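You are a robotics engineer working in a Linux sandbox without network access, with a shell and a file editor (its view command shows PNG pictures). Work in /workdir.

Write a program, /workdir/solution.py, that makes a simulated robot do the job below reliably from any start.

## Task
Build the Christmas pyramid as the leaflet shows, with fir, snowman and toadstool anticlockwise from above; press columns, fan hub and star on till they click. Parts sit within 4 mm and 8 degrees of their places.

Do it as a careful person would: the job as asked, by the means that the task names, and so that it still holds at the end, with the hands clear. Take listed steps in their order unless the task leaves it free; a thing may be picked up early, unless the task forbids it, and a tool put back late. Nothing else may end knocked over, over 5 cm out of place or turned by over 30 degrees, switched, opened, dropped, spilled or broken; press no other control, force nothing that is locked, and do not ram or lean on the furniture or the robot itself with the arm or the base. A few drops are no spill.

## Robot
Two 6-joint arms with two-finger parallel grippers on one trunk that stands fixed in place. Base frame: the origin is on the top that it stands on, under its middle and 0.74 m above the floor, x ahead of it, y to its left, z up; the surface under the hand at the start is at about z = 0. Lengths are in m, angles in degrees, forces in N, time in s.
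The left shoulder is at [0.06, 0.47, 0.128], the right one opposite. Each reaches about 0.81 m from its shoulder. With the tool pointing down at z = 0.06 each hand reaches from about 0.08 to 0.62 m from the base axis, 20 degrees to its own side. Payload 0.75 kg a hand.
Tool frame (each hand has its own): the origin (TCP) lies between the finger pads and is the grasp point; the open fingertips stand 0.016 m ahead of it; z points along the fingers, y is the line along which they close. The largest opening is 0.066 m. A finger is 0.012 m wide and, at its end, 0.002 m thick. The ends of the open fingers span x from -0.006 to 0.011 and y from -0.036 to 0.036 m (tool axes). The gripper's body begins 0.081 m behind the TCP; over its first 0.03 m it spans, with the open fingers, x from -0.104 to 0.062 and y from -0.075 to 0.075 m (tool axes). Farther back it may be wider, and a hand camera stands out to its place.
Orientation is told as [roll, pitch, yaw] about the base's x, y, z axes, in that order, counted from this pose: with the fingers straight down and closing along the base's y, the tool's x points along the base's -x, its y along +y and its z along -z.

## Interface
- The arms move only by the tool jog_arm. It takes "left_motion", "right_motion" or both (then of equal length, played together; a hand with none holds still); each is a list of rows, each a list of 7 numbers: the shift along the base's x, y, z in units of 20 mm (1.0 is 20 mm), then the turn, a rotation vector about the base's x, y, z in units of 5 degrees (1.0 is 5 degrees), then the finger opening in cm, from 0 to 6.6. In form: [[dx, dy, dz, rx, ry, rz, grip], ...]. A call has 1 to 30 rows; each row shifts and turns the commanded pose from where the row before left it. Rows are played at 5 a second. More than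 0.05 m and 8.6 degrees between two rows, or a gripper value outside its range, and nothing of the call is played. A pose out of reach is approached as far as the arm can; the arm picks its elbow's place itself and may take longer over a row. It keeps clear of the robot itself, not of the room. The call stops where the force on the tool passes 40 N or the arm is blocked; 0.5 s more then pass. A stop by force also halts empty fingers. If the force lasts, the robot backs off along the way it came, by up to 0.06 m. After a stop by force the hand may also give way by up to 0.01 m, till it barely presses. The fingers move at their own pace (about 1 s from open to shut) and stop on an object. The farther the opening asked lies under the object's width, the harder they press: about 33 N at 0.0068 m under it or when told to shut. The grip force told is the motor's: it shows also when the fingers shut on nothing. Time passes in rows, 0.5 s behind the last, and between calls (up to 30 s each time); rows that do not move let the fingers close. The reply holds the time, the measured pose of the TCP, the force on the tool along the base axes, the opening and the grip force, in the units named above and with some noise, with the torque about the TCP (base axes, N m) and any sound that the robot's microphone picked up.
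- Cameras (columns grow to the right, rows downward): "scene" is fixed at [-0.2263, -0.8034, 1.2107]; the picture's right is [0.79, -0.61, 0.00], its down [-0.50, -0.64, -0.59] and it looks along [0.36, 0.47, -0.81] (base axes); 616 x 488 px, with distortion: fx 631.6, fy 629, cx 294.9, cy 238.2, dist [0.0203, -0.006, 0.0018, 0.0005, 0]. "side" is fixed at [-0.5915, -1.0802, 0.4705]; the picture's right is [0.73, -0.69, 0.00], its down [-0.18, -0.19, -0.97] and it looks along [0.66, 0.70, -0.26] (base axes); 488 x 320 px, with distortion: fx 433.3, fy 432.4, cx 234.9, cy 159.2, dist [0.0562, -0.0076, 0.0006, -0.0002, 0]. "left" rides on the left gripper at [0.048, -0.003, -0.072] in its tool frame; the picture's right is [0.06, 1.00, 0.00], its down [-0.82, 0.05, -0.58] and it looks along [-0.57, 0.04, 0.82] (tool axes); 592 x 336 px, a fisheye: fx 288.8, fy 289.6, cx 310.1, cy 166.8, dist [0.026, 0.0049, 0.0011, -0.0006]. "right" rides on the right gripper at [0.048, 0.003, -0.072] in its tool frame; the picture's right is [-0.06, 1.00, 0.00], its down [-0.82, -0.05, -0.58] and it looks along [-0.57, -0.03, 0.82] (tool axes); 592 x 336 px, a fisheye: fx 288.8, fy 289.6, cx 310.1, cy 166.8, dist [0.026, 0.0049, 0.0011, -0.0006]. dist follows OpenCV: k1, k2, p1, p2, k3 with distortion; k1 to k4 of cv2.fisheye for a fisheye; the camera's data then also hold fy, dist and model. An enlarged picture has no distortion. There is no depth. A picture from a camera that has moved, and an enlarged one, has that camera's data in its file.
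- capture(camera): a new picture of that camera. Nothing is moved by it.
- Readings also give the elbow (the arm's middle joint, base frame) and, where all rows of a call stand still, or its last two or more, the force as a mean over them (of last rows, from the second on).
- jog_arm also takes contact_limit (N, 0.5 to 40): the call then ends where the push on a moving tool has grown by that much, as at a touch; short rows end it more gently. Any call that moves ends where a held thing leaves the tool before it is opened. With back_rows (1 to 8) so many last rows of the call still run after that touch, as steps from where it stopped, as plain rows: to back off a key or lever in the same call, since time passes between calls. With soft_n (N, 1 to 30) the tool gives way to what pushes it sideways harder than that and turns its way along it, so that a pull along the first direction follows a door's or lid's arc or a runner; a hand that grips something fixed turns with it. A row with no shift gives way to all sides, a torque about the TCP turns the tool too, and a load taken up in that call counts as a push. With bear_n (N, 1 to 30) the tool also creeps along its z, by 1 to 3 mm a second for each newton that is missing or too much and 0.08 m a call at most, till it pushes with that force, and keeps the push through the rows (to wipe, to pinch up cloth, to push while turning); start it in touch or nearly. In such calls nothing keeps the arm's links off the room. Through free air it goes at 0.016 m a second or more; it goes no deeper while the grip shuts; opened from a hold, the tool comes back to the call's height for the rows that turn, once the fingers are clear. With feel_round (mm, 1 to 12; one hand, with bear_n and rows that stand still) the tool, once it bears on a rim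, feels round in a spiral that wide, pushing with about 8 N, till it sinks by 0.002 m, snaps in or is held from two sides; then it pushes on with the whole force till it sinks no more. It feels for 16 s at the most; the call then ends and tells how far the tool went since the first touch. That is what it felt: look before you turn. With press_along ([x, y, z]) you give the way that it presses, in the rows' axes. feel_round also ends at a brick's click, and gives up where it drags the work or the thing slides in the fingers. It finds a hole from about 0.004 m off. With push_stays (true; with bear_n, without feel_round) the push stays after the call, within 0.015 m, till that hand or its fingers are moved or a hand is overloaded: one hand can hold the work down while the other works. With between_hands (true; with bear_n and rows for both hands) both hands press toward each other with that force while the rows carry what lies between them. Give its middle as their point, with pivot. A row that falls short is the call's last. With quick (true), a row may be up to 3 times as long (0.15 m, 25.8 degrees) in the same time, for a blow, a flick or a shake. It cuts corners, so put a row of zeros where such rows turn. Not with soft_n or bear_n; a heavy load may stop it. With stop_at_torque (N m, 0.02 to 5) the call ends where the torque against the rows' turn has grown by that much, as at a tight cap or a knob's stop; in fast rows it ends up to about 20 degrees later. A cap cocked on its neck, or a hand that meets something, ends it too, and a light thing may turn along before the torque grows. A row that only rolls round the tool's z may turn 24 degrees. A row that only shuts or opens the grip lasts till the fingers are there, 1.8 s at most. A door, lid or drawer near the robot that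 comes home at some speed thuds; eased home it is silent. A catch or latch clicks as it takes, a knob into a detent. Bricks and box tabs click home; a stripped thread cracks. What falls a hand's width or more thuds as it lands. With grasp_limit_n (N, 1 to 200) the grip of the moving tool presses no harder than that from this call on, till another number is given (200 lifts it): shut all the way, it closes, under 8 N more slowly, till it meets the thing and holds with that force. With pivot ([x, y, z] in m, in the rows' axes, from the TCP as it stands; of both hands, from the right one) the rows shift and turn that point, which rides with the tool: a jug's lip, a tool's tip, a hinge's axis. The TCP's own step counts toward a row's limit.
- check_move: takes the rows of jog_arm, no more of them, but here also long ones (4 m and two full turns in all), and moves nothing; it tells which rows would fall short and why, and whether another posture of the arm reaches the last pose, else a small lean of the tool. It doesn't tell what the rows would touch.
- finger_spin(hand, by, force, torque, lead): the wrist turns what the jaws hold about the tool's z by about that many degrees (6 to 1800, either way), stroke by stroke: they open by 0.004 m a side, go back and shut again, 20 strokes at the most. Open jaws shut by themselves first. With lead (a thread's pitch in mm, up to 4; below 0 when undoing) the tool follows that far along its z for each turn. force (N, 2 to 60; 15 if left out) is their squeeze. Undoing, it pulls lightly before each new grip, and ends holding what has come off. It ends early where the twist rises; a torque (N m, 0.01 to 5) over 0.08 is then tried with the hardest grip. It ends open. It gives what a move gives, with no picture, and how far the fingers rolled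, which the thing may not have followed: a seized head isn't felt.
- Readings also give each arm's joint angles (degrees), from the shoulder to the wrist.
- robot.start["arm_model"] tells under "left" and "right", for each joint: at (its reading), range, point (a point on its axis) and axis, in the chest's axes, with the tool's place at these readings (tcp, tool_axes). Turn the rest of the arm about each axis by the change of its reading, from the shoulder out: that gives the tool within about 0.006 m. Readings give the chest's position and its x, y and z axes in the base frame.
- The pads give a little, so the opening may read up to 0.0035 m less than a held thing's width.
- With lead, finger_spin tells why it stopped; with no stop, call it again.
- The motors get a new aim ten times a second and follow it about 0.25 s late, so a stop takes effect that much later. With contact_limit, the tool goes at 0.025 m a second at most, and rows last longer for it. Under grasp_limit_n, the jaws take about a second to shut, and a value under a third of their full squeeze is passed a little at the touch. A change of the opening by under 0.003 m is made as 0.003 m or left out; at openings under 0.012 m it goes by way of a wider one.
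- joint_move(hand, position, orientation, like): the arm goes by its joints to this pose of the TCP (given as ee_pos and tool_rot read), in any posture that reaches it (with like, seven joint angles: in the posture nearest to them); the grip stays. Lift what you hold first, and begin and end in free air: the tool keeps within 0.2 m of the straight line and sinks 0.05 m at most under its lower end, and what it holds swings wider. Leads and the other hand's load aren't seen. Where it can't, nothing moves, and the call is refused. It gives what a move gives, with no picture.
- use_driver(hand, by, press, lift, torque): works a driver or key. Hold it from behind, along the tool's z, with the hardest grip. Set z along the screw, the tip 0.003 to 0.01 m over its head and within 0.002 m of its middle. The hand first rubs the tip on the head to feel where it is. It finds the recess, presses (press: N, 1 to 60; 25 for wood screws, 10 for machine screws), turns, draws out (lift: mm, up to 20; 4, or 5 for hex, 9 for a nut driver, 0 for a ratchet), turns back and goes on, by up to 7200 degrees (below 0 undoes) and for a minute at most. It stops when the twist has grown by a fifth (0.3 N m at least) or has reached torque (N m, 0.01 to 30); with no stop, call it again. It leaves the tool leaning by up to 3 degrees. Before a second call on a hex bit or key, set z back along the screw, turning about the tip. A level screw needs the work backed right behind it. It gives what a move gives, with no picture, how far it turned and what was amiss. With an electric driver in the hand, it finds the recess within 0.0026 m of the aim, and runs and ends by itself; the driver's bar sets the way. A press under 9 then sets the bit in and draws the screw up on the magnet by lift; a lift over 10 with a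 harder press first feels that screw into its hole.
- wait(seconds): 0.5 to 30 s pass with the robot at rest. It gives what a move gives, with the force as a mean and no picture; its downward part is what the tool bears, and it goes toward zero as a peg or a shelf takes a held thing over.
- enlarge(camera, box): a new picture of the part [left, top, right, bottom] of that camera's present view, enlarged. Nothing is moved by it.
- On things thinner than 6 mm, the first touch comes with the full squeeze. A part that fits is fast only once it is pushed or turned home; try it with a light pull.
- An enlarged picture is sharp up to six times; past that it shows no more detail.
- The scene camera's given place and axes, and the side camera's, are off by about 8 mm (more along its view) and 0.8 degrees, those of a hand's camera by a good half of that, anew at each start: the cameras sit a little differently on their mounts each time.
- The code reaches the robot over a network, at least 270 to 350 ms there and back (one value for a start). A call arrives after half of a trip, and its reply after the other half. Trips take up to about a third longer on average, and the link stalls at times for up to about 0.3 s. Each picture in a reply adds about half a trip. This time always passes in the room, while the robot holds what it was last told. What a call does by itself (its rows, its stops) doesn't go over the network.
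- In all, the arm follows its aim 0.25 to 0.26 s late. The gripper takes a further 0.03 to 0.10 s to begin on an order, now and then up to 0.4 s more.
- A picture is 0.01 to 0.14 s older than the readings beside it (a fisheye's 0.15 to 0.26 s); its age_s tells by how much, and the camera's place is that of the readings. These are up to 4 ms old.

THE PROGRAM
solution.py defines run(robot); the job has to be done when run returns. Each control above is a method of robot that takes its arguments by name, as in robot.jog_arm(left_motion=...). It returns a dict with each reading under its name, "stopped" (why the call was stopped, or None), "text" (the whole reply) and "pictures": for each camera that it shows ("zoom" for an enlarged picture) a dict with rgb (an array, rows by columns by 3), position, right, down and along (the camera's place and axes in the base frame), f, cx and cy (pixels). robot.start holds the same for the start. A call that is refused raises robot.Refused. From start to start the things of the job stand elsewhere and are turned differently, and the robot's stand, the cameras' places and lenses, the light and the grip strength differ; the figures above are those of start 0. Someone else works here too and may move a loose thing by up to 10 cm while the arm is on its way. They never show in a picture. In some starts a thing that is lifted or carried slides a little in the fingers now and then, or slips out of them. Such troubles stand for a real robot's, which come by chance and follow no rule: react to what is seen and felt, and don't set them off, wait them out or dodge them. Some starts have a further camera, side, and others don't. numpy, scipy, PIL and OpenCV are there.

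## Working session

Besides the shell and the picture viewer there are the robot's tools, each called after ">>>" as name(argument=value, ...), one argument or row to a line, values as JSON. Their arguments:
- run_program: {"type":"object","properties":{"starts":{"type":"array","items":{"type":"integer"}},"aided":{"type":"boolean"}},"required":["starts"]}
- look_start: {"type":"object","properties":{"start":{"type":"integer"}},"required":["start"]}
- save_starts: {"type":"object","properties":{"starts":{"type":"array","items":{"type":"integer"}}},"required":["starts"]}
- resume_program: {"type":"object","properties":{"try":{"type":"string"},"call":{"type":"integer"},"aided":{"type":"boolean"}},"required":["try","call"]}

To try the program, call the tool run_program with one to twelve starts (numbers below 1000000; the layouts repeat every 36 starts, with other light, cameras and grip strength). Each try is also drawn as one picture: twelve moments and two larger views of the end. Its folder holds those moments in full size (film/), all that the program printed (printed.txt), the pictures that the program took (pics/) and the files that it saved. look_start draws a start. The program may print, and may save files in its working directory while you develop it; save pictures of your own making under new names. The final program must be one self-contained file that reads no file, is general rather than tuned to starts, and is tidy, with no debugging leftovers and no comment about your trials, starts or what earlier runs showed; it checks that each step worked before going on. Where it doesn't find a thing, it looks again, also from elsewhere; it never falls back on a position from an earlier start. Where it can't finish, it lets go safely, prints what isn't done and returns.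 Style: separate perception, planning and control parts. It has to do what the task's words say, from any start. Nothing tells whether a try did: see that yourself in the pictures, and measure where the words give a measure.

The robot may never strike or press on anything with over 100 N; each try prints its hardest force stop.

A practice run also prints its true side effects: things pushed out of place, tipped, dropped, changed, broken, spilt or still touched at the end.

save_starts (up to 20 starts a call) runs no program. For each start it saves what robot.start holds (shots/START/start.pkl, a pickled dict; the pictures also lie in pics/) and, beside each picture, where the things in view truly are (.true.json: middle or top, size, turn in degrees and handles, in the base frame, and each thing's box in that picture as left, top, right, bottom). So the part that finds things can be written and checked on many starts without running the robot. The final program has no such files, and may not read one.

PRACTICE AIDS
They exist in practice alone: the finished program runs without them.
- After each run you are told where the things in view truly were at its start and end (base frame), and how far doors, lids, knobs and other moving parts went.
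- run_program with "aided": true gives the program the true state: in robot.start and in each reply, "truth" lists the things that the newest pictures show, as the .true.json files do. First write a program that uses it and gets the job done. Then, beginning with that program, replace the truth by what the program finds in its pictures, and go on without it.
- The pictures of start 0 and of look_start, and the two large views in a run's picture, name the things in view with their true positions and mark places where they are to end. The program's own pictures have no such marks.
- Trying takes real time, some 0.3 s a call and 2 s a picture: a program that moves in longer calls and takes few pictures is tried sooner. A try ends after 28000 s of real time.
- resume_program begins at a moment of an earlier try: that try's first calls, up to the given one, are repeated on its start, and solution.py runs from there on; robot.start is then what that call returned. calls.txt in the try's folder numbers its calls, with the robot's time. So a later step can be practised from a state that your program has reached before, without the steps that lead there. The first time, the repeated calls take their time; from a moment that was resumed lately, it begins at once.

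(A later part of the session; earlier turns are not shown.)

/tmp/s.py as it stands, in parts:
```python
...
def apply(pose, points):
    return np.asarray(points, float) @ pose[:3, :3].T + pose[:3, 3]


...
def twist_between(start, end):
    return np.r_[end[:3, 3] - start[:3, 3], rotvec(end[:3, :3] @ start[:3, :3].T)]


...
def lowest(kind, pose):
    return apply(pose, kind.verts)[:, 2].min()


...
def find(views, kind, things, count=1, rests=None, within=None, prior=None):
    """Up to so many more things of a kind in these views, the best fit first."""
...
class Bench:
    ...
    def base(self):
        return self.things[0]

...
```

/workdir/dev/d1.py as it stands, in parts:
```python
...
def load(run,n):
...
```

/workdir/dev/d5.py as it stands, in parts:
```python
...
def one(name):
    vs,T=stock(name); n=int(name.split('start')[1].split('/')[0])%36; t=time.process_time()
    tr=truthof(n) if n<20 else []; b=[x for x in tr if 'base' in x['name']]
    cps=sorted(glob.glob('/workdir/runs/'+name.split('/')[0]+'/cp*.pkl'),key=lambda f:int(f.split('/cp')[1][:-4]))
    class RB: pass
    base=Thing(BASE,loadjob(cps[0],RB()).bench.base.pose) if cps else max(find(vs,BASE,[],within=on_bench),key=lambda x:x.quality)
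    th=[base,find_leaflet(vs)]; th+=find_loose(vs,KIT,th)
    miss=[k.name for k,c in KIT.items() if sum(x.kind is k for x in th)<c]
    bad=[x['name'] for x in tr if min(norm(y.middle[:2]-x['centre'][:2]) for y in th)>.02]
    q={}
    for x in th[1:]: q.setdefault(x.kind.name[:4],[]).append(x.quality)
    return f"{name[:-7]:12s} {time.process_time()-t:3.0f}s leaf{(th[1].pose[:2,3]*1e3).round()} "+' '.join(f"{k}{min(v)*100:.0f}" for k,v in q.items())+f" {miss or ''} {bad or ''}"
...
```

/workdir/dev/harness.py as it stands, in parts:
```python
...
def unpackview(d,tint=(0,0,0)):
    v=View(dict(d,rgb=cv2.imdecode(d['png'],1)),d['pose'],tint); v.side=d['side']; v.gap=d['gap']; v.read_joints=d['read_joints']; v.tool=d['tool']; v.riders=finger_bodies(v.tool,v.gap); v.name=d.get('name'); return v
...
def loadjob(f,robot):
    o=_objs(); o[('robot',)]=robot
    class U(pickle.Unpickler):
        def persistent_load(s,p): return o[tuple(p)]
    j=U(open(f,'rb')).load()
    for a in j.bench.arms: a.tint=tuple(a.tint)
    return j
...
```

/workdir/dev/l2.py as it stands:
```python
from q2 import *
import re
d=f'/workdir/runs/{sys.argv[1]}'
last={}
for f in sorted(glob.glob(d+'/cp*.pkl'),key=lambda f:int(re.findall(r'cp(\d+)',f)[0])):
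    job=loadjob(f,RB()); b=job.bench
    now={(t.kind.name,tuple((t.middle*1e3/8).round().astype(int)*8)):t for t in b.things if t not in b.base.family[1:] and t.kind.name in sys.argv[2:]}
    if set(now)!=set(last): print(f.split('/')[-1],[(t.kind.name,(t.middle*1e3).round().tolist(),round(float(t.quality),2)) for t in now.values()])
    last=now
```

View /tmp/a.png

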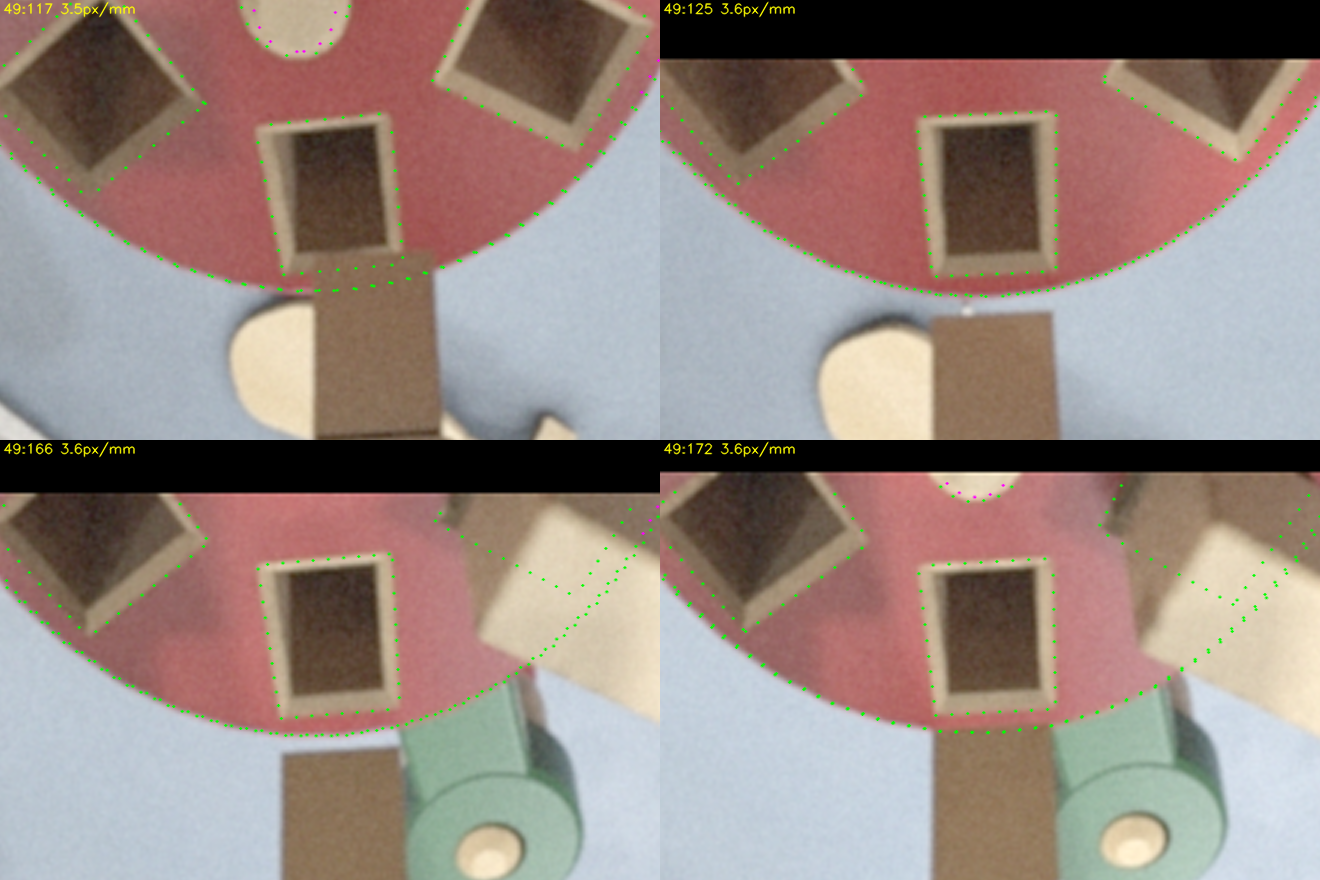

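```bash
cd /workdir/dev; cat d5.py; cat > d6.py <<'EOF'
from q2 import *
import re
# python d6.py 032_start46 stockN : trace of fits for one kind
d=f'/workdir/runs/{sys.argv[1]}'; kind={k.name:k for k in KIT}[sys.argv[3]]
cps=sorted(glob.glob(d+'/cp*.pkl'),key=lambda f:int(re.findall(r'cp(\d+)',f)[0])); job=loadjob(cps[int(sys.argv[4])],RB()); b=job.bench
vs=[unpackview(x,b.arms[x['side']=='right'].tint) for x in pickle.load(open(f'{d}/{sys.argv[2]}.pkl','rb'))]
things=[t for t in b.things if t.kind is not kind or t in b.base.family]
old=eng.settle
def settle(views,kind,guess,things,prior=None,reach=None):
    f=old(views,kind,guess,things,prior,reach)
    if f.count: print(f'  {apply(guess,kind.middle)*1e3} q{f.quality:.2f} n{f.count} low {lowest(kind,f.pose)*1e3:.1f} {twist_between(guess,f.pose)/TW}')
    return f
eng.settle=settle
t=time.time(); r=eng.find(vs,kind,things,KIT[kind],within=on_bench); print(time.time()-t)
for x in r: print(x.middle*1e3,x.quality,lowest(kind,x.pose)*1e3)
EOF
timeout 100 python3 d6.py 032_start46 stock1 vane 0;  timeout 100 python3 d6.py 032_start45 stock4 star -1; python3 l2.py 032_start49 vane | cut -c1-330 | sed -n 5,9p
```

```text
# offline detection on saved stocks: python3 d5.py 029_start18/stock1 ...
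from l6 import *
from multiprocessing import Pool
def one(name):
    vs,T=stock(name); n=int(name.split('start')[1].split('/')[0])%36; t=time.process_time()
    tr=truthof(n) if n<20 else []; b=[x for x in tr if 'base' in x['name']]
    cps=sorted(glob.glob('/workdir/runs/'+name.split('/')[0]+'/cp*.pkl'),key=lambda f:int(f.split('/cp')[1][:-4]))
    class RB: pass
    base=Thing(BASE,loadjob(cps[0],RB()).bench.base.pose) if cps else max(find(vs,BASE,[],within=on_bench),key=lambda x:x.quality)
    th=[base,find_leaflet(vs)]; th+=find_loose(vs,KIT,th)
    miss=[k.name for k,c in KIT.items() if sum(x.kind is k for x in th)<c]
    bad=[x['name'] for x in tr if min(norm(y.middle[:2]-x['centre'][:2]) for y in th)>.02]
    q={}
    for x in th[1:]: q.setdefault(x.kind.name[:4],[]).append(x.quality)
    return f"{name[:-7]:12s} {time.process_time()-t:3.0f}s leaf{(th[1].pose[:2,3]*1e3).round()} "+' '.join(f"{k}{min(v)*100:.0f}" for k,v in q.items())+f" {miss or ''} {bad or ''}"
if __name__=='__main__':
    names=[f[14:-4] for a in sys.argv[1:] for f in sorted(glob.glob('/workdir/runs/'+a+'.pkl'))]
    for r in Pool(os.cpu_count()).map(one,names,1): print(r)
  [436.2 474.4   7.9] q0.73 n481 low 0.0 [-1.4 -2.9  0.   0.2 -0.2  4.4]
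  [320.1 374.8   7.9] q0.79 n421 low -0.3 [-0.9  2.5 -0.1  0.   0.2  3.7]
  [360.6 206.4   7.9] q0.79 n361 low -0.0 [ 0.8  3.4 -0.  -0.2  0.  -1.1]
  [517.1 370.1   7.9] q0.83 n478 low -0.1 [-1.2 -4.1 -0.  -0.2 -0.1 -5.5]
  [186.9 374.5   7.9] q0.69 n424 low -0.5 [-1.3 -0.1 -0.2 -0.3  0.  -3.7]
  [184.6 376.6   7.9] q0.69 n424 low -0.6 [ 9.9  3.8 -0.2 -0.3  0.  11.2]
  [188.3 371.5   7.9] q0.69 n424 low -0.5 [-2.6  2.8 -0.2 -0.3  0.  -3.8]
  [191.9 378.5   7.9] q0.69 n425 low -0.5 [ 2.6  1.9 -0.2 -0.3  0.  11.2]
  [149.3  83.1   7.9] q0.79 n376 low -0.0 [ 2.   2.8 -0.  -0.1  0.3  2.9]
  [ 168.5 -594.2    7.9] q0.14 n318 low -0.0 [ 3.4  3.2 -0.  -0.   0.  -4.2]
  [ 162.7 -599.2    7.9] q0.01 n259 low 0.0 [1.2 2.  0.  0.  0.  4. ]
  [352.5 362.5   7.9] q0.16 n196 low -0.1 [-1.8  3.5 -0.   0.  -0.   2.3]
  [359.9 372.4   7.9] q0.26 n138 low -0.1 [ 3.6  2.6 -0.   0.  -0.  -0.5]
4.491533994674683
[516.3 369.9   7.8] 0.8295346128306533 -0.10738775099991202
[321.1 379.2   7.7] 0.7936131311291925 -0.3396770951931728
[360.6 209.9   8. ] 0.7922519179507261 -0.0053762680372153315
[151.2  83.9   8.1] 0.7891284251658326 -0.02132291171868736
[434.9 474.8   8. ] 0.7263200606901011 0.00394212384287676
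[187.7 376.    7.5] 0.6931834792079861 -0.513880086033704
  [195.4  24.7   6.6] q0.36 n416 low -0.0 [-0.3  0.3 -0.  -0.   0.   1.2]
  [189.   20.    6.6] q0.20 n385 low 0.0 [-0.9  0.6  0.  -0.  -0.  -0.7]
  [195.3  20.1   6.6] q0.32 n408 low 0.0 [-1.2  0.3  0.  -0.   0.   2.7]
  [189.3   8.1   6.6] q0.22 n404 low 0.0 [-0.1  4.   0.   0.1 -0.  -2.3]
1.876563549041748
cp210.pkl [('vane', [533.0, 394.0, 8.0], 0.92), ('vane', [316.0, 303.0, 8.0], 0.89), ('vane', [259.0, 440.0, 8.0], 0.93), ('vane', [440.0, 180.0, 8.0], 0.93), ('vane', [182.0, 319.0, 8.0], 0.92), ('vane', [220.0, -279.0, 8.0], 0.78)]
cp257.pkl [('vane', [534.0, 395.0, 8.0], 0.83), ('vane', [317.0, 302.0, 8.0], 0.93), ('vane', [258.0, 439.0, 8.0], 0.93), ('vane', [180.0, 318.0, 9.0], 0.8), ('vane', [220.0, -277.0, 12.0], 0.87), ('vane', [440.0, 179.0, 8.0], 0.6)]
cp511.pkl [('vane', [534.0, 395.0, 8.0], 0.83), ('vane', [317.0, 302.0, 8.0], 0.93), ('vane', [258.0, 439.0, 8.0], 0.93), ('vane', [220.0, -277.0, 12.0], 0.87), ('vane', [440.0, 179.0, 8.0], 0.6)]
cp564.pkl [('vane', [534.0, 395.0, 8.0], 0.83), ('vane', [317.0, 302.0, 8.0], 0.93), ('vane', [258.0, 439.0, 8.0], 0.93), ('vane', [440.0, 179.0, 8.0], 0.6)]
cp609.pkl [('vane', [534.0, 395.0, 9.0], 0.94), ('vane', [317.0, 302.0, 9.0], 0.93), ('vane', [258.0, 439.0, 8.0], 0.92), ('vane', [440.0, 179.0, 9.0], 0.66), ('vane', [281.0, -220.0, 8.0], 0.87)]
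```

```bash
cd /workdir; ls; wc -l src/*; cat solution.py
```

```text
dev
pics
runs
shots
solution.py
src
start0
tools
    16 src/00_head.py
    94 src/10_maths.py
    97 src/20_mesh.py
   202 src/30_shapes.py
    77 src/35_paints.py
   250 src/40_vision.py
   198 src/45_detect.py
    98 src/50_chain.py
   215 src/55_space.py
    89 src/58_calibration.py
   200 src/60_grips.py
   177 src/70_arm.py
   216 src/75_bench.py
   266 src/80_handling.py
   338 src/90_job.py
  2533 total
import sys; sys.path.insert(0,'/workdir/dev')
from harness import *
def run(robot):
    devrun(robot,4100,level=-1,setbacks=6)
```

```bash
cd /workdir; cat src/80_handling.py
```

```text
# ----------------------------------------------------------------------------
# Control: taking a part up, and fitting it
# ----------------------------------------------------------------------------

LIFT = 0.03
HOVER = 2 * MM

# Where to try for a seat, one after the other: toward the camera, since depth is seen least well, and across.
TRIALS = np.array([(0, 0), (1.0, 0), (-1.0, 0), (2.1, 0), (0.5, 1.2), (0.5, -1.2), (-2.1, 0)]) * MM

# How a vane is leant, millimetre by millimetre, on its way out of the tray.
ROCKING = np.array([0 * EX] + [EX, -EX, 0 * EX, EY, -EY, 0 * EX] * 2) * 4 * DEG


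def lift_of(kind):
    return LIFT + 0.012 * (kind is YOKE)


def keep_sliding(space, hand, way):
    """The way with its start set aside a little, so that no joint stands still and sticks on it."""
    moves = way[0] - way[-1]
    lacking = np.maximum(0.55 * DEG - np.abs(moves), 0) * np.where(moves < 0, -1, 1)
    choices = [lacking, lacking * [-1, 1, 1, 1, 1, 1]]
    aside = max(choices, key=lambda aside: space.clearance(hand, way[0] + aside))
    return way + np.linspace(1, 0, len(way))[:, None] * aside


def spun_to_suit(goal, kind, pose):
    """The goal pose of a part, turned as its symmetry allows to come near another pose."""
    turn = heading(inverse(goal) @ pose)
    step = 2 * np.pi / (kind.folds or 1e6) if kind in (YOKE, VANE) or goal[2, 2] < 0.9 else 1e-6
    return goal @ upright((0, 0, 0), np.round(turn / step) * step)


def squared_up(held):
    """A vane's pose in the tool once the pads have rolled its shank flat between them."""
    across = held[1, :3] * np.sign(held[1, 1])
    shank = np.array([15, 0, 6]) * MM
    return held @ frame(None, shank) @ frame(rot(EX * np.arctan2(across[2], across[1])), (0, 0, 0)) @ frame(None, -shank)


class Handling:
    """One arm bringing one part along a planned leg."""

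    def __init__(self, bench, part, leg):
        self.bench, self.part, self.leg, self.arm, self.kind = bench, part, leg, leg.arm, part.kind
        self.in_part = inverse(part.pose) @ leg.pick

    def others(self):
        return [thing for thing in self.bench.things if thing is not self.part]

    def see_part(self, views, guess, prior, reach):
        """Fit the part near a guess; where that fails, slide the guess over the last picture first."""
        scenery = bodies_near(self.others(), self.kind, guess)
        fit = fit_body(views, self.kind.meshes, guess, prior, scenery, reach)
        if fit.quality < 0.65:
            start, _ = slide_to_match(views[-1], self.kind.meshes, guess, 4 * reach, scenery)
            other = fit_body(views, self.kind.meshes, start, prior / 4, scenery, reach)
            fit = other if other.quality > fit.quality + 0.05 else fit
        latest = fit_body(views[-1:], self.kind.meshes, fit.pose, spread(0.5 * MM, 1), scenery, MM) if fit.count else fit
        trace(f"see {self.kind.name} q{fit.quality:.2f} {latest.quality:.2f} n{fit.count} {fit.count and twist_between(guess, fit.pose) / TW}", 1, views[-1], self.kind, fit.pose if fit.count else guess, scenery)  # dev
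        if fit.quality < 0.36 or latest.quality < 0.25:
            raise Setback(f"the {self.kind.name} is not where it was")
        return fit.pose

    def go_to(self, tool):
        joints = self.arm.chain.solve(tool)
        if self.arm.chain.leeway(joints) < 0 or not self.arm.move(self.bench.space(self.arm), joints):
            raise Setback(f"the {self.arm.side} arm finds no way with the {self.kind.name}")

    def straddle(self):
        """Look at the part from close by and put the open fingers round it."""
        arm, part, grip = self.arm, self.part, self.leg.grip
        self.bench.take_turn(arm)
        arm.opening = grip.wide
        self.go_to(backed(self.leg.pick))
        spot = apply(self.leg.pick, grip.pad)
        views = [arm.shoot(spot)]
        tilt = 0.3 if part.pose[2, 2] > 0.999 else 3
        part.move_to(self.see_part(views, part.pose, spread(4 * MM, tilt, 6, 1.2 * MM), 5 * MM))
        space = self.bench.space(arm, [part], [spot])
        for _ in range(2):
            tool = part.pose @ self.in_part
            way = arm.chain.line(backed(tool), tool)
            if norm(tool[:3, 3] - self.leg.pick[:3, 3]) > 0.015 or arm.chain.leeway(way).min() < 0:
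                raise Setback(f"the {self.kind.name} has been moved")
            arm.land(keep_sliding(space, grip.hand, way), grip.pad, np.array([2.2, 2.2, 1.6]) * MM, 3, 0.009)
            views = views[:1] + [arm.shoot(spot)]
            part.move_to(self.see_part(views, part.pose, spread(3 * MM, tilt, 4), 3 * MM))
            miss = apply(inverse(arm.tool) @ part.pose @ self.in_part, grip.pad) - grip.pad
            trace(f"pad miss {miss * 1e3}", 1)  # dev
            if norm(miss) < 3.5 * MM:
                return miss, views[-1]
        raise Setback(f"the fingers do not get round the {self.kind.name}")

    def take(self):
        arm, part = self.arm, self.part
        miss, view = self.straddle()
        held = shifted(inverse(arm.tool) @ part.pose, -EY * miss[1])
        arm.set_fingers(0.0)
        self.check_hold()
        self.bench.things.remove(part)
        arm.load, above = Thing(self.kind, held), raised(arm.tool, lift_of(self.kind))
        for tray in self.bench.loose(TRAY):
            if self.kind is VANE and part.pose[2, 3] > 0.022 and norm(tray.middle - part.pose[:3, 3]) < 0.085:
                self.work_loose(tray, view)
        arm.glide(above, 0.008)
        self.check_hold()

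    def work_loose(self, tray, before):
        """Rock a vane up its slot, where it is apt to jam, and give up if the tray comes along."""
        def see_tray(view, vane, prior, reach):
            scenery = [thing.body for thing in self.others() if thing is not tray] + [(VANE.meshes, vane)]
            fit = fit_body([view], TRAY.meshes, tray.pose, prior, scenery, reach)
            return fit.pose if fit.quality > 0.3 else tray.pose

        arm, start, slot = self.arm, self.arm.tool, self.part.pose[:3, 3]
        tray.pose = see_tray(before, self.part.pose, spread(2 * MM, 0.3, 2, 1 * MM), 3 * MM)
        pivot = raised(self.part.pose, -6 * MM)
        tools = [raised(pivot @ frame(rot(lean)) @ inverse(pivot) @ start, step * MM) for step, lean in enumerate(ROCKING)]
        way = arm.chain.solve(np.array(tools))
        if not arm.chain.leeway(way).min() > 0:
            way = arm.chain.line(start, tools[-1])
        arm.follow(way, 0.01)
        view = arm.shoot(slot)
        seen = see_tray(view, view.tool @ arm.load.pose, spread(2 * MM, 5, 2, 6 * MM), 8 * MM)
        trace(f"tray rise {(apply(seen @ inverse(tray.pose), slot) - slot) * 1e3}", 1, view, TRAY, seen)  # dev
        if apply(seen @ inverse(tray.pose), slot)[2] > slot[2] + 4.5 * MM:
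            arm.glide(start, 0.005)
            self.let_go()
            raise Setback("the vane sticks in the tray")

    @property
    def holding(self):
        return -(8 if self.leg.grip.rough else 5) * MM < self.arm.gap - self.leg.grip.width < 8 * MM

    def check_hold(self):
        trace(f"gap {self.arm.gap * 1e3:.1f} of {self.leg.grip.width * 1e3:.1f} force {self.arm.reading('finger_force')}", 2)  # dev
        if not self.holding:
            raise Setback(f"the {self.kind.name} is not between the fingers")

    def break_off(self):
        """After a setback, lift a part that is still held, or else open the fingers."""
        arm = self.arm
        arm.shunned += [tool for tool in (self.leg.pick, self.leg.place) if tool is not None]
        arm.play([arm.command] * 3)
        if arm.load and arm.gap > 4 * MM:
            way = arm.chain.line(arm.tool, raised(arm.tool, lift_of(self.kind)))
            arm.follow(way[:max(2, np.logical_and.accumulate(arm.chain.leeway(way) > 0).sum())], 0.008)
        else:
            arm.load = None
            arm.set_fingers(min(WIDEST, max(self.leg.grip.wide, arm.gap + 6 * MM)))

    def see_in_hand(self, point):
        """Take a picture, and from it learn how the part sits between the fingers."""
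        if self.kind is VANE and self.arm.gap < 10 * MM:
            self.arm.load.pose = squared_up(self.arm.load.pose)
        view = self.arm.shoot(point)
        guess = view.tool @ self.arm.load.pose
        prior = spread_about(guess, backed(view.tool, -0.009), np.array([1.2, 0.6, 1.2]) * MM, (2, 4, 3))
        self.arm.load.pose = inverse(view.tool) @ self.see_part([view], guess, prior, 4 * MM)
        return view

    def tool_for(self, goal):
        held = self.arm.load.pose
        return spun_to_suit(goal, self.kind, self.leg.place @ held) @ inverse(held)

    def let_go(self):
        arm = self.arm
        arm.ease()
        self.part.pose = arm.tool @ arm.load.pose
        self.bench.things.append(self.part)
        arm.load = None
        arm.set_fingers(self.leg.grip.wide)
        arm.glide(backed(arm.tool), 0.012)

    def put_down(self, goal):
        """Stand or lay the part on the table, as nearly in the goal's pose as there is room for."""
        arm, grip = self.arm, self.leg.grip
        self.go_to(raised(self.leg.place, LIFT))
        self.check_hold()
        with suppress(Setback):
            self.see_in_hand(goal[:3, 3])
        space, twist = self.bench.space(arm), twist_between(self.leg.place, self.tool_for(goal))
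        for share in (1, 0.6, 0.3, 0):
            tool = nudged(self.leg.place, share * twist)
            tool = raised(tool, -lowest(self.kind, tool @ arm.load.pose))
            postures = arm.chain.solve(np.array([tool, backed(tool)]))
            if arm.chain.leeway(postures).min() > 0 and min(space.clearance(grip.hand, each) for each in postures) > 0:
                break
        arm.glide(raised(tool, -2 * MM), 0.005)
        self.let_go()
        self.part.pose = shifted(spun_to_suit(goal, self.kind, self.part.pose),
                                 (self.part.pose - goal)[:3, 3] * [1, 1, 0])

    def swing(self, rotor, angle):
        """Turn the fan by one of its vanes, held loosely between the fingers."""
        arm, grip = self.arm, self.leg.grip
        self.straddle()
        arm.set_fingers(grip.width + 4 * MM)
        turns = turns_about_z(np.linspace(0, angle + np.sign(angle) * 3 * DEG, 10))
        way = arm.chain.solve(rotor.pose @ turns @ inverse(rotor.pose) @ arm.tool)
        arm.follow(way[np.logical_and.accumulate(arm.chain.leeway(way) > 0)], 0.014)
        turn = heading(inverse(self.part.pose) @ arm.tool @ inverse(self.in_part)) - np.sign(angle) * 3 * DEG
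        rotor.move_to(rotor.pose @ upright((0, 0, 0), turn))
        arm.set_fingers(grip.wide)
        arm.glide(backed(arm.tool), 0.012)

    def height_over(self, goal):
        return (self.arm.tool @ self.arm.load.pose)[2, 3] - goal[2, 3]

    def fit(self, seat):
        """Set the part on or into its seat, and press it home if it clicks."""
        arm, grip = self.arm, self.leg.grip
        self.go_to(raised(self.leg.place, seat.rise))
        arm.clicked = False
        for toward, across in TRIALS:
            self.check_hold()
            view = self.see_in_hand(seat.pose[:3, 3])
            if not self.bench.confirm(seat.holder.part, view, (self.kind.meshes, view.tool @ arm.load.pose)):
                raise Setback("the pyramid is not where it was")
            sight = unit((view.eye - seat.pose[:3, 3]) * [1, 1, 0])
            tool = shifted(self.tool_for(seat.pose), toward * sight + across * np.cross(EZ, sight))
            hover = raised(tool, seat.depth + HOVER)
            way = arm.chain.line(raised(hover, 0.013), hover)
            space, home = self.bench.space(arm, focus=[tool[:3, 3]]), arm.chain.solve(tool)
            if arm.chain.leeway(np.vstack([way, home])).min() < 0 or space.clearance(Hand(grip.width), home) < -1 * MM:
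                raise Setback(f"the {self.kind.name} sits badly in the fingers")
            tip = apply(arm.load.pose, EZ * self.kind.verts[:, 2].min())
            arm.land(keep_sliding(space, Hand(grip.width), way), tip, np.array([0.8, 0.8, 2.0]) * MM, 5, 0.004)
            if self.sink(seat, tool):
                break
            arm.glide(raised(tool, seat.rise), 0.008)
        else:
            raise Setback(f"the {self.kind.name} does not go into its place")
        if seat.clicks:
            self.press(seat)
            seat.fast = arm.clicked
        seat.spin_to(arm.tool @ arm.load.pose)
        self.let_go()

    def sink(self, seat, tool):
        """Lower the part in short steps for as long as it follows; True if it got well in."""
        for left in np.r_[np.arange(seat.depth - 4.5 * MM, 2 * MM, -6 * MM), -1 * MM]:
            self.arm.glide(raised(tool, left), 0.003)
            height = self.height_over(seat.pose)
            trace(f"sink to {left * 1e3:.1f}: at {height * 1e3:.1f} off {((self.arm.tool @ self.arm.load.pose) - seat.pose)[:2, 3] * 1e3} F{self.arm.reading('ft_force')} {sounds(self.arm)}", 1)  # dev
            if height > left + 3 * MM:
                self.arm.bear(5)
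                height = self.height_over(seat.pose)
                trace(f" bear: at {height * 1e3:.1f} F{self.arm.reading('ft_force')} {sounds(self.arm)}", 1)  # dev
                if height > left + 3 * MM:
                    return height < seat.snug
        return True

    def press(self, seat):
        """Push harder and harder till the part clicks."""
        for push in (12, 18, 23, 28, 33, 37):
            if self.arm.clicked or self.height_over(seat.pose) < -8 * MM:
                return
            try:
                self.arm.bear(push)
            except Setback:
                return
            trace(f" press {push}: at {self.height_over(seat.pose) * 1e3:.1f} off {((self.arm.tool @ self.arm.load.pose) - seat.pose)[:2, 3] * 1e3} F{self.arm.reading('ft_force')} {sounds(self.arm)}", 1)  # dev
```

```bash
cd /workdir; cat src/90_job.py
```

```text
# ----------------------------------------------------------------------------
# The job
# ----------------------------------------------------------------------------

class Seat:
    """A place for a part on a holder: how deep the two engage, and how deep a part goes unpressed."""

    def __init__(self, kind, holder, place, depth, clicks=False, yaw=0.0):
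        self.kind, self.holder, self.offset = kind, holder, upright(np.array(place) * MM, yaw)
        self.depth, self.clicks, self.fast, self.part = depth * MM, clicks, False, None
        self.snug = self.depth - 4 * MM if clicks else 3 * MM
        self.rise = self.depth + 0.022

    @property
    def pose(self):
        return self.holder.part.pose @ self.offset

    def spin_to(self, pose):
        """Take on the turn of a part at this pose, as far as the seat leaves that free."""
        self.offset = spun_to_suit(self.offset, self.kind, inverse(self.holder.part.pose) @ pose)

    def occupant(self, views, things):
        """The part that these views show at the seat, or None."""
        others = [thing for thing in things if thing is not self.part]
        fit = settle(views, self.kind, self.pose, others, spread(0.7 * MM, 4, 6, 5 * MM), 5 * MM)
        trace(f"occupant {self.kind.name} q{fit.quality:.2f} n{fit.count} {fit.count and twist_between(self.pose, fit.pose) / TW}", 0, views[-1], self.kind, fit.pose if fit.count else self.pose)  # dev
        return Thing(self.kind, fit.pose, fit.quality) if fit.quality > 0.45 else None

    def holds_home(self, part):
        off = twist_between(self.pose, part.pose)
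        return self.fast if self.clicks else norm(off[:3]) < 2.8 * MM and norm(off[3:5]) < 5.5 * DEG


def leaflet_steps(base):
    """The seats of each step of the leaflet, from the turntable to the star."""
    ground = Seat(BASE, None, (0, 0, 0), 0)
    ground.part = base
    turntable = Seat(TURNTABLE, ground, (0, 0, 28.1), 17)
    hub = Seat(HUB, turntable, (0, 0, 120), 15, clicks=True)
    return [[turntable],
            [Seat(kind, turntable, at, 10) for kind, at in zip((FIR, SNOWMAN, TOADSTOOL), thirds(34, 7.2))],
            [Seat(COLUMN, ground, at, 12.5, clicks=True) for at in thirds(68.5, 24.3)],
            [Seat(TAPER, ground, at, 15.7) for at in thirds(83.41, 24.3, 60 * DEG)],
            [Seat(YOKE, ground, (0, 0, 129.1), 34)],
            [hub],
            [Seat(VANE, hub, polar(19.3, k * 60 * DEG, 21), 16, yaw=k * 60 * DEG) for k in range(6)],
            [Seat(STAR, hub, (0, 0, 21), 9.8, clicks=True)]]


Goal = namedtuple("Goal", "seat pose turn")


class Job:
    """Works through the leaflet, and takes stock after every setback."""

    MOST_MOVES, MOST_SETBACKS = 90, 16

    def __init__(self, robot):
        self.bench = Bench(robot)
        self.steps, self.handling = None, None
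        self.early_moves, self.way_is_clear = 6, False

    @property
    def step(self):
        """The first step of the leaflet that is not complete."""
        return next((step for step in self.steps if any(seat.part is None for seat in step)), [])

    def goals(self, seat):
        """The poses in which a part may be set on a seat."""
        pose = seat.pose
        if seat.kind in (TURNTABLE, HUB):
            towards = self.bench.arms[seat.kind is TURNTABLE].chain.shoulder - pose[:3, 3]
            return [upright(pose[:3, 3], np.arctan2(towards[1], towards[0]))]
        return list(pose @ turns_about_z(np.arange(12) * 15 * DEG if seat.kind is STAR else [0]))

    def holds(self, kind, poses, rise, without=(), close=True):
        """For each arm, the ways to hold a part at these poses."""
        focus = [apply(pose, GRIPS[kind][0].point) for pose in poses] if close else ()
        return [Holds(arm, kind, poses, [self.bench.space(arm, without, focus)] * len(poses), rise)
                for arm in self.bench.arms]

    def endings(self, seats, without):
        """The goals on these seats, also with the fan turned first, and each arm's ways to reach them."""
        kind, rotor = seats[0].kind, self.bench.rotor
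        can_turn = kind is VANE and seats[0].holder.part.fitted and not without
        goals, spaces = [], []
        for turn in np.array([0, 20, -20, 40, -40, 60, -60]) * DEG if can_turn else [0]:
            if turn:
                rotor.move_to(rotor.pose @ upright((0, 0, 0), turn))
            more = [Goal(seat, pose, turn) for seat in seats for pose in self.goals(seat)]
            focus = [apply(goal.pose, GRIPS[kind][0].point) for goal in more]
            goals += more
            spaces += [[self.bench.space(arm, without, focus) for arm in self.bench.arms]] * len(more)
            if turn:
                rotor.move_to(rotor.pose @ upright((0, 0, 0), -turn))
        ends = [Holds(arm, kind, [goal.pose for goal in goals], own, seats[0].rise).bar_rough()
                for arm, own in zip(self.bench.arms, zip(*spaces))]
        for end in ends:
            end.costs += np.array([2.5 + abs(goal.turn) if goal.turn else 0 for goal in goals])[:, None, None]
        return goals, ends

    def plan(self, seats):
        """The best next leg, with its part and its goal: a seat, or a stop on the table."""
        kind, bench = seats[0].kind, self.bench
        astray = [part for part in bench.loose(kind) if norm((part.middle - bench.base.middle)[:2]) < 0.1][:1]
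        goals, ends = self.endings(seats, astray)
        starts = {part: self.holds(kind, [part.pose], lift_of(kind), [part]) for part in astray or bench.loose(kind)}
        plans, stops = [], {}
        for pauses, part in product(range(3), starts):
            if min([plan[0] for plan in plans], default=np.inf) > 10 * pauses or not pauses:
                if pauses == 1:
                    poses = stopping_poses(part, bench.things, bench.stand)
                    stops[part] = poses, self.holds(kind, poses, LIFT, [part], close=False)
                leg = first_leg(starts[part], *[stops[part][1] for _ in range(pauses)], ends)
                if leg:
                    goal = Goal(None, stops[part][0][leg.goal], 0) if pauses else goals[leg.goal]
                    plans.append((leg.cost + 5 * pauses, part, leg, goal))
        if not plans:
            raise Setback(f"no {kind.name} can be brought to its place")
        return min(plans, key=lambda plan: plan[0])[1:]

    @contextmanager
    def rehearsal(self, step):
        """Pretend for a while that all steps before this one are done."""
        empty = [seat for earlier in self.steps[:self.steps.index(step)] for seat in earlier if seat.part is None]
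        for seat in empty:
            self.fill(seat, Thing(seat.kind, seat.pose))
        yield
        for seat in empty[::-1]:
            self.clear(seat)

    def plan_ahead(self):
        """A leg to a better spot for a vane or star that could not be taken from beside the pyramid, or None."""
        bench = self.bench
        for step in self.steps[max(len(self.steps) - 2, self.steps.index(self.step) + 1):]:
            kind, gone = step[0].kind, [thing for thing in bench.things[2:] if thing.kind in GRIPS]
            gone = [thing for thing in gone if thing not in bench.base.family]
            with self.rehearsal(step):
                _, ends = self.endings(step, gone)
            for part in bench.loose(kind):
                with self.rehearsal(self.steps[-1]):
                    direct = first_leg(self.holds(kind, [part.pose], LIFT, gone), ends)
                    if direct and direct.cost < 9:
                        continue
                    poses = stopping_poses(part, bench.things, bench.stand)
                    stops = self.holds(kind, poses, LIFT, [part], close=False)
                leg = first_leg(self.holds(kind, [part.pose], LIFT, [part]), stops, ends)
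                if leg and not (direct and direct.cost < leg.cost + 2):
                    return part, leg, Goal(None, poses[leg.goal], 0)
        return None

    def next_move(self):
        """The part to take next, with its leg and its goal."""
        seats = [seat for seat in self.step if seat.part is None]
        if self.steps.index(self.step) >= 2 and self.early_moves and not self.way_is_clear:
            move = self.plan_ahead()
            if move:
                self.early_moves -= 1
                return move
            self.way_is_clear = True
        if seats[0].kind is not VANE:
            seats = [max(seats, key=lambda seat: norm(seat.pose[:3, 3] - self.bench.arms[1].chain.shoulder))]
        return self.plan(seats)

    def turn_fan(self, hub, angle):
        rotor = self.bench.rotor
        angles, plans = angle * np.array([1, 0.75, 0.5, 0.3]), []
        for vane in hub.fitted:
            poses = rotor.pose @ turns_about_z(angles) @ inverse(rotor.pose) @ vane.pose
            ends = [end.bar_rough() for end in self.holds(VANE, poses, 0.0, rotor.family)]
            for end in ends:
                end.costs += np.array([0, 4, 8, 12])[:, None, None]
            leg = first_leg(self.holds(VANE, [vane.pose], 0.0, [vane]), ends)
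            plans += [(leg, vane)] if leg else []
        if not plans:
            raise Setback("the fan cannot be turned")
        leg, vane = min(plans, key=lambda plan: plan[0].cost)
        trace(f"== turn fan {angle / DEG:.0f} by {angles[leg.goal] / DEG:.0f} {desc(leg)}", 0)  # dev
        self.handling = Handling(self.bench, vane, leg)
        self.handling.swing(rotor, angles[leg.goal])
        self.handling = None
        if not self.bench.confirm(hub, self.bench.look_at(hub)):
            raise Setback("the fan is not as it was left")

    def advance(self):
        """Bring one part to a seat of the present step, or nearer to it."""
        part, leg, goal = self.next_move()
        if goal.turn:
            self.turn_fan(goal.seat.holder.part, goal.turn)
            return
        trace(f"== {part.kind.name} {desc(leg)} {'' if goal.seat else 'stop'} at {part.pose[:3, 3] * 1e3}", 0)  # dev
        self.handling = Handling(self.bench, part, leg)
        self.handling.take()
        if goal.seat is None:
            self.handling.put_down(goal.pose)
            self.handling = None
        else:
            self.handling.fit(goal.seat)
            self.inspect(part, goal.seat)

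    def fill(self, seat, part):
        seat.spin_to(part.pose)
        part.pose, seat.part = seat.pose, part
        seat.holder.part.fitted.append(part)
        self.bench.things += [] if part in self.bench.things else [part]

    def clear(self, seat):
        seat.holder.part.fitted.remove(seat.part)
        self.bench.things.remove(seat.part)
        seat.part = None

    def inspect(self, part, seat):
        """Look whether a part that was let go is home in its seat, and where the pyramid now stands."""
        self.fill(seat, part)
        views = []
        try:
            for _ in range(3):
                views.append(self.bench.look_at(part, views))
                self.bench.confirm(seat.holder.part, views[-1])
                seen = seat.occupant(views, self.bench.things)
                if seen and seat.holds_home(seen):
                    seat.spin_to(seen.pose)
                    part.pose, self.handling = seat.pose, None
                    if part.kind in (TURNTABLE, HUB):
                        self.bench.confirm(part, views[-1])
                    return
            raise Setback(f"the {part.kind.name} is not seen to be home")
        except Setback:
            if not seat.fast:
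                seat.holder.part.fitted.remove(part)
                seat.part = None
            raise

    def review(self, step, views):
        """See anew which seats of a step are filled; returns the parts that sit there but are not home."""
        bench, holder = self.bench, step[0].holder.part
        close = []
        for _ in range(2):
            close.append(bench.look_at(holder, close))
            bench.confirm(holder, close[-1])
        for seat in step:
            if seat.part and not seat.fast:
                self.clear(seat)
        if step[0].kind is FIR:
            def filled(pose):
                holder.move_to(pose)
                return sum(seat.occupant(close, bench.base.family) is not None for seat in step)

            holder.move_to(max(holder.pose @ turns_about_z(holder.kind.turns), key=filled))
        astray = []
        for seat in [seat for seat in step if seat.part is None]:
            seen = seat.occupant(views + close, bench.base.family)
            if seen and seat.holds_home(seen):
                self.fill(seat, seen)
            elif seen:
                astray.append(seen)
        return astray

    def list_parts(self, views, astray=()):
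        """Find the loose parts, looking from more sides while some are missing."""
        for slant in np.array([42, 14]) * DEG:
            if self.bench.list_loose(views, astray):
                return
            views = self.bench.survey_anew(slant) + views
        self.bench.list_loose(views, astray)

    def set_aside(self):
        """Put the part that is still in a hand down on a free spot of the table."""
        handling, bench = self.handling, self.bench
        bench.floor = 0.0
        bench.take_turn(handling.arm)
        handling.part.pose = handling.arm.tool @ handling.arm.load.pose
        poses = stopping_poses(handling.part, bench.things, bench.stand)
        leg = leg_down(Holds(handling.arm, handling.kind, poses, [bench.space(handling.arm)] * len(poses), LIFT),
                       handling.leg.grip)
        if leg is None:
            raise Setback(f"there is no spot to put the {handling.kind.name} down")
        trace(f"== set aside {handling.kind.name} {desc(leg)}", 0)  # dev
        handling.leg = leg
        handling.put_down(poses[leg.goal])

    def withdraw(self):
        """Break off what a hand was doing, and take it out of the way."""
        arm = self.bench.working
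        if self.handling:
            self.handling.break_off()
        if arm:
            self.bench.park(arm)
        for arm in self.bench.arms:
            if not arm.in_charge:
                arm.take_over()

    def prepare(self):
        views = self.bench.get_ready()
        self.steps = leaflet_steps(self.bench.base)
        self.list_parts(views)

    def recover(self):
        self.withdraw()
        views = self.bench.survey_anew(SURVEY_SLANT)
        self.list_parts(views, self.review(self.step, views) if self.step else [])
        if self.handling and self.handling.arm.load:
            self.set_aside()
        self.handling, self.way_is_clear = None, False

    def run(self):
        setbacks, troubled = 0, False
        for _ in range(self.MOST_MOVES):
            try:
                checkpoint(self, troubled)  # dev
                if self.steps is None:
                    self.prepare()
                elif troubled:
                    self.recover()
                elif self.step:
                    self.advance()
                else:
                    break
                troubled = False
            except Setback as setback:
                trace(f"!! {setback} | {self.bench.working and self.bench.working.reply['stopped']}", -1)  # dev
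                setbacks, troubled = setbacks + 1, True
                if setbacks > self.MOST_SETBACKS:
                    break
        self.finish()

    def finish(self):
        """Leave the hands empty and clear, and tell what is not done."""
        for last_step in ([self.set_aside] if self.handling and self.handling.arm.load else []) + [self.withdraw]:
            try:
                last_step()
            except Setback as setback:
                print(f"While stopping: {setback}.")
        undone = [seat.kind.name for step in self.steps or [] for seat in step if seat.part is None]
        if self.steps is None or undone:
            print("Not fitted:", ", ".join(undone) or "any part")
        else:
            print("The pyramid is built.")
```

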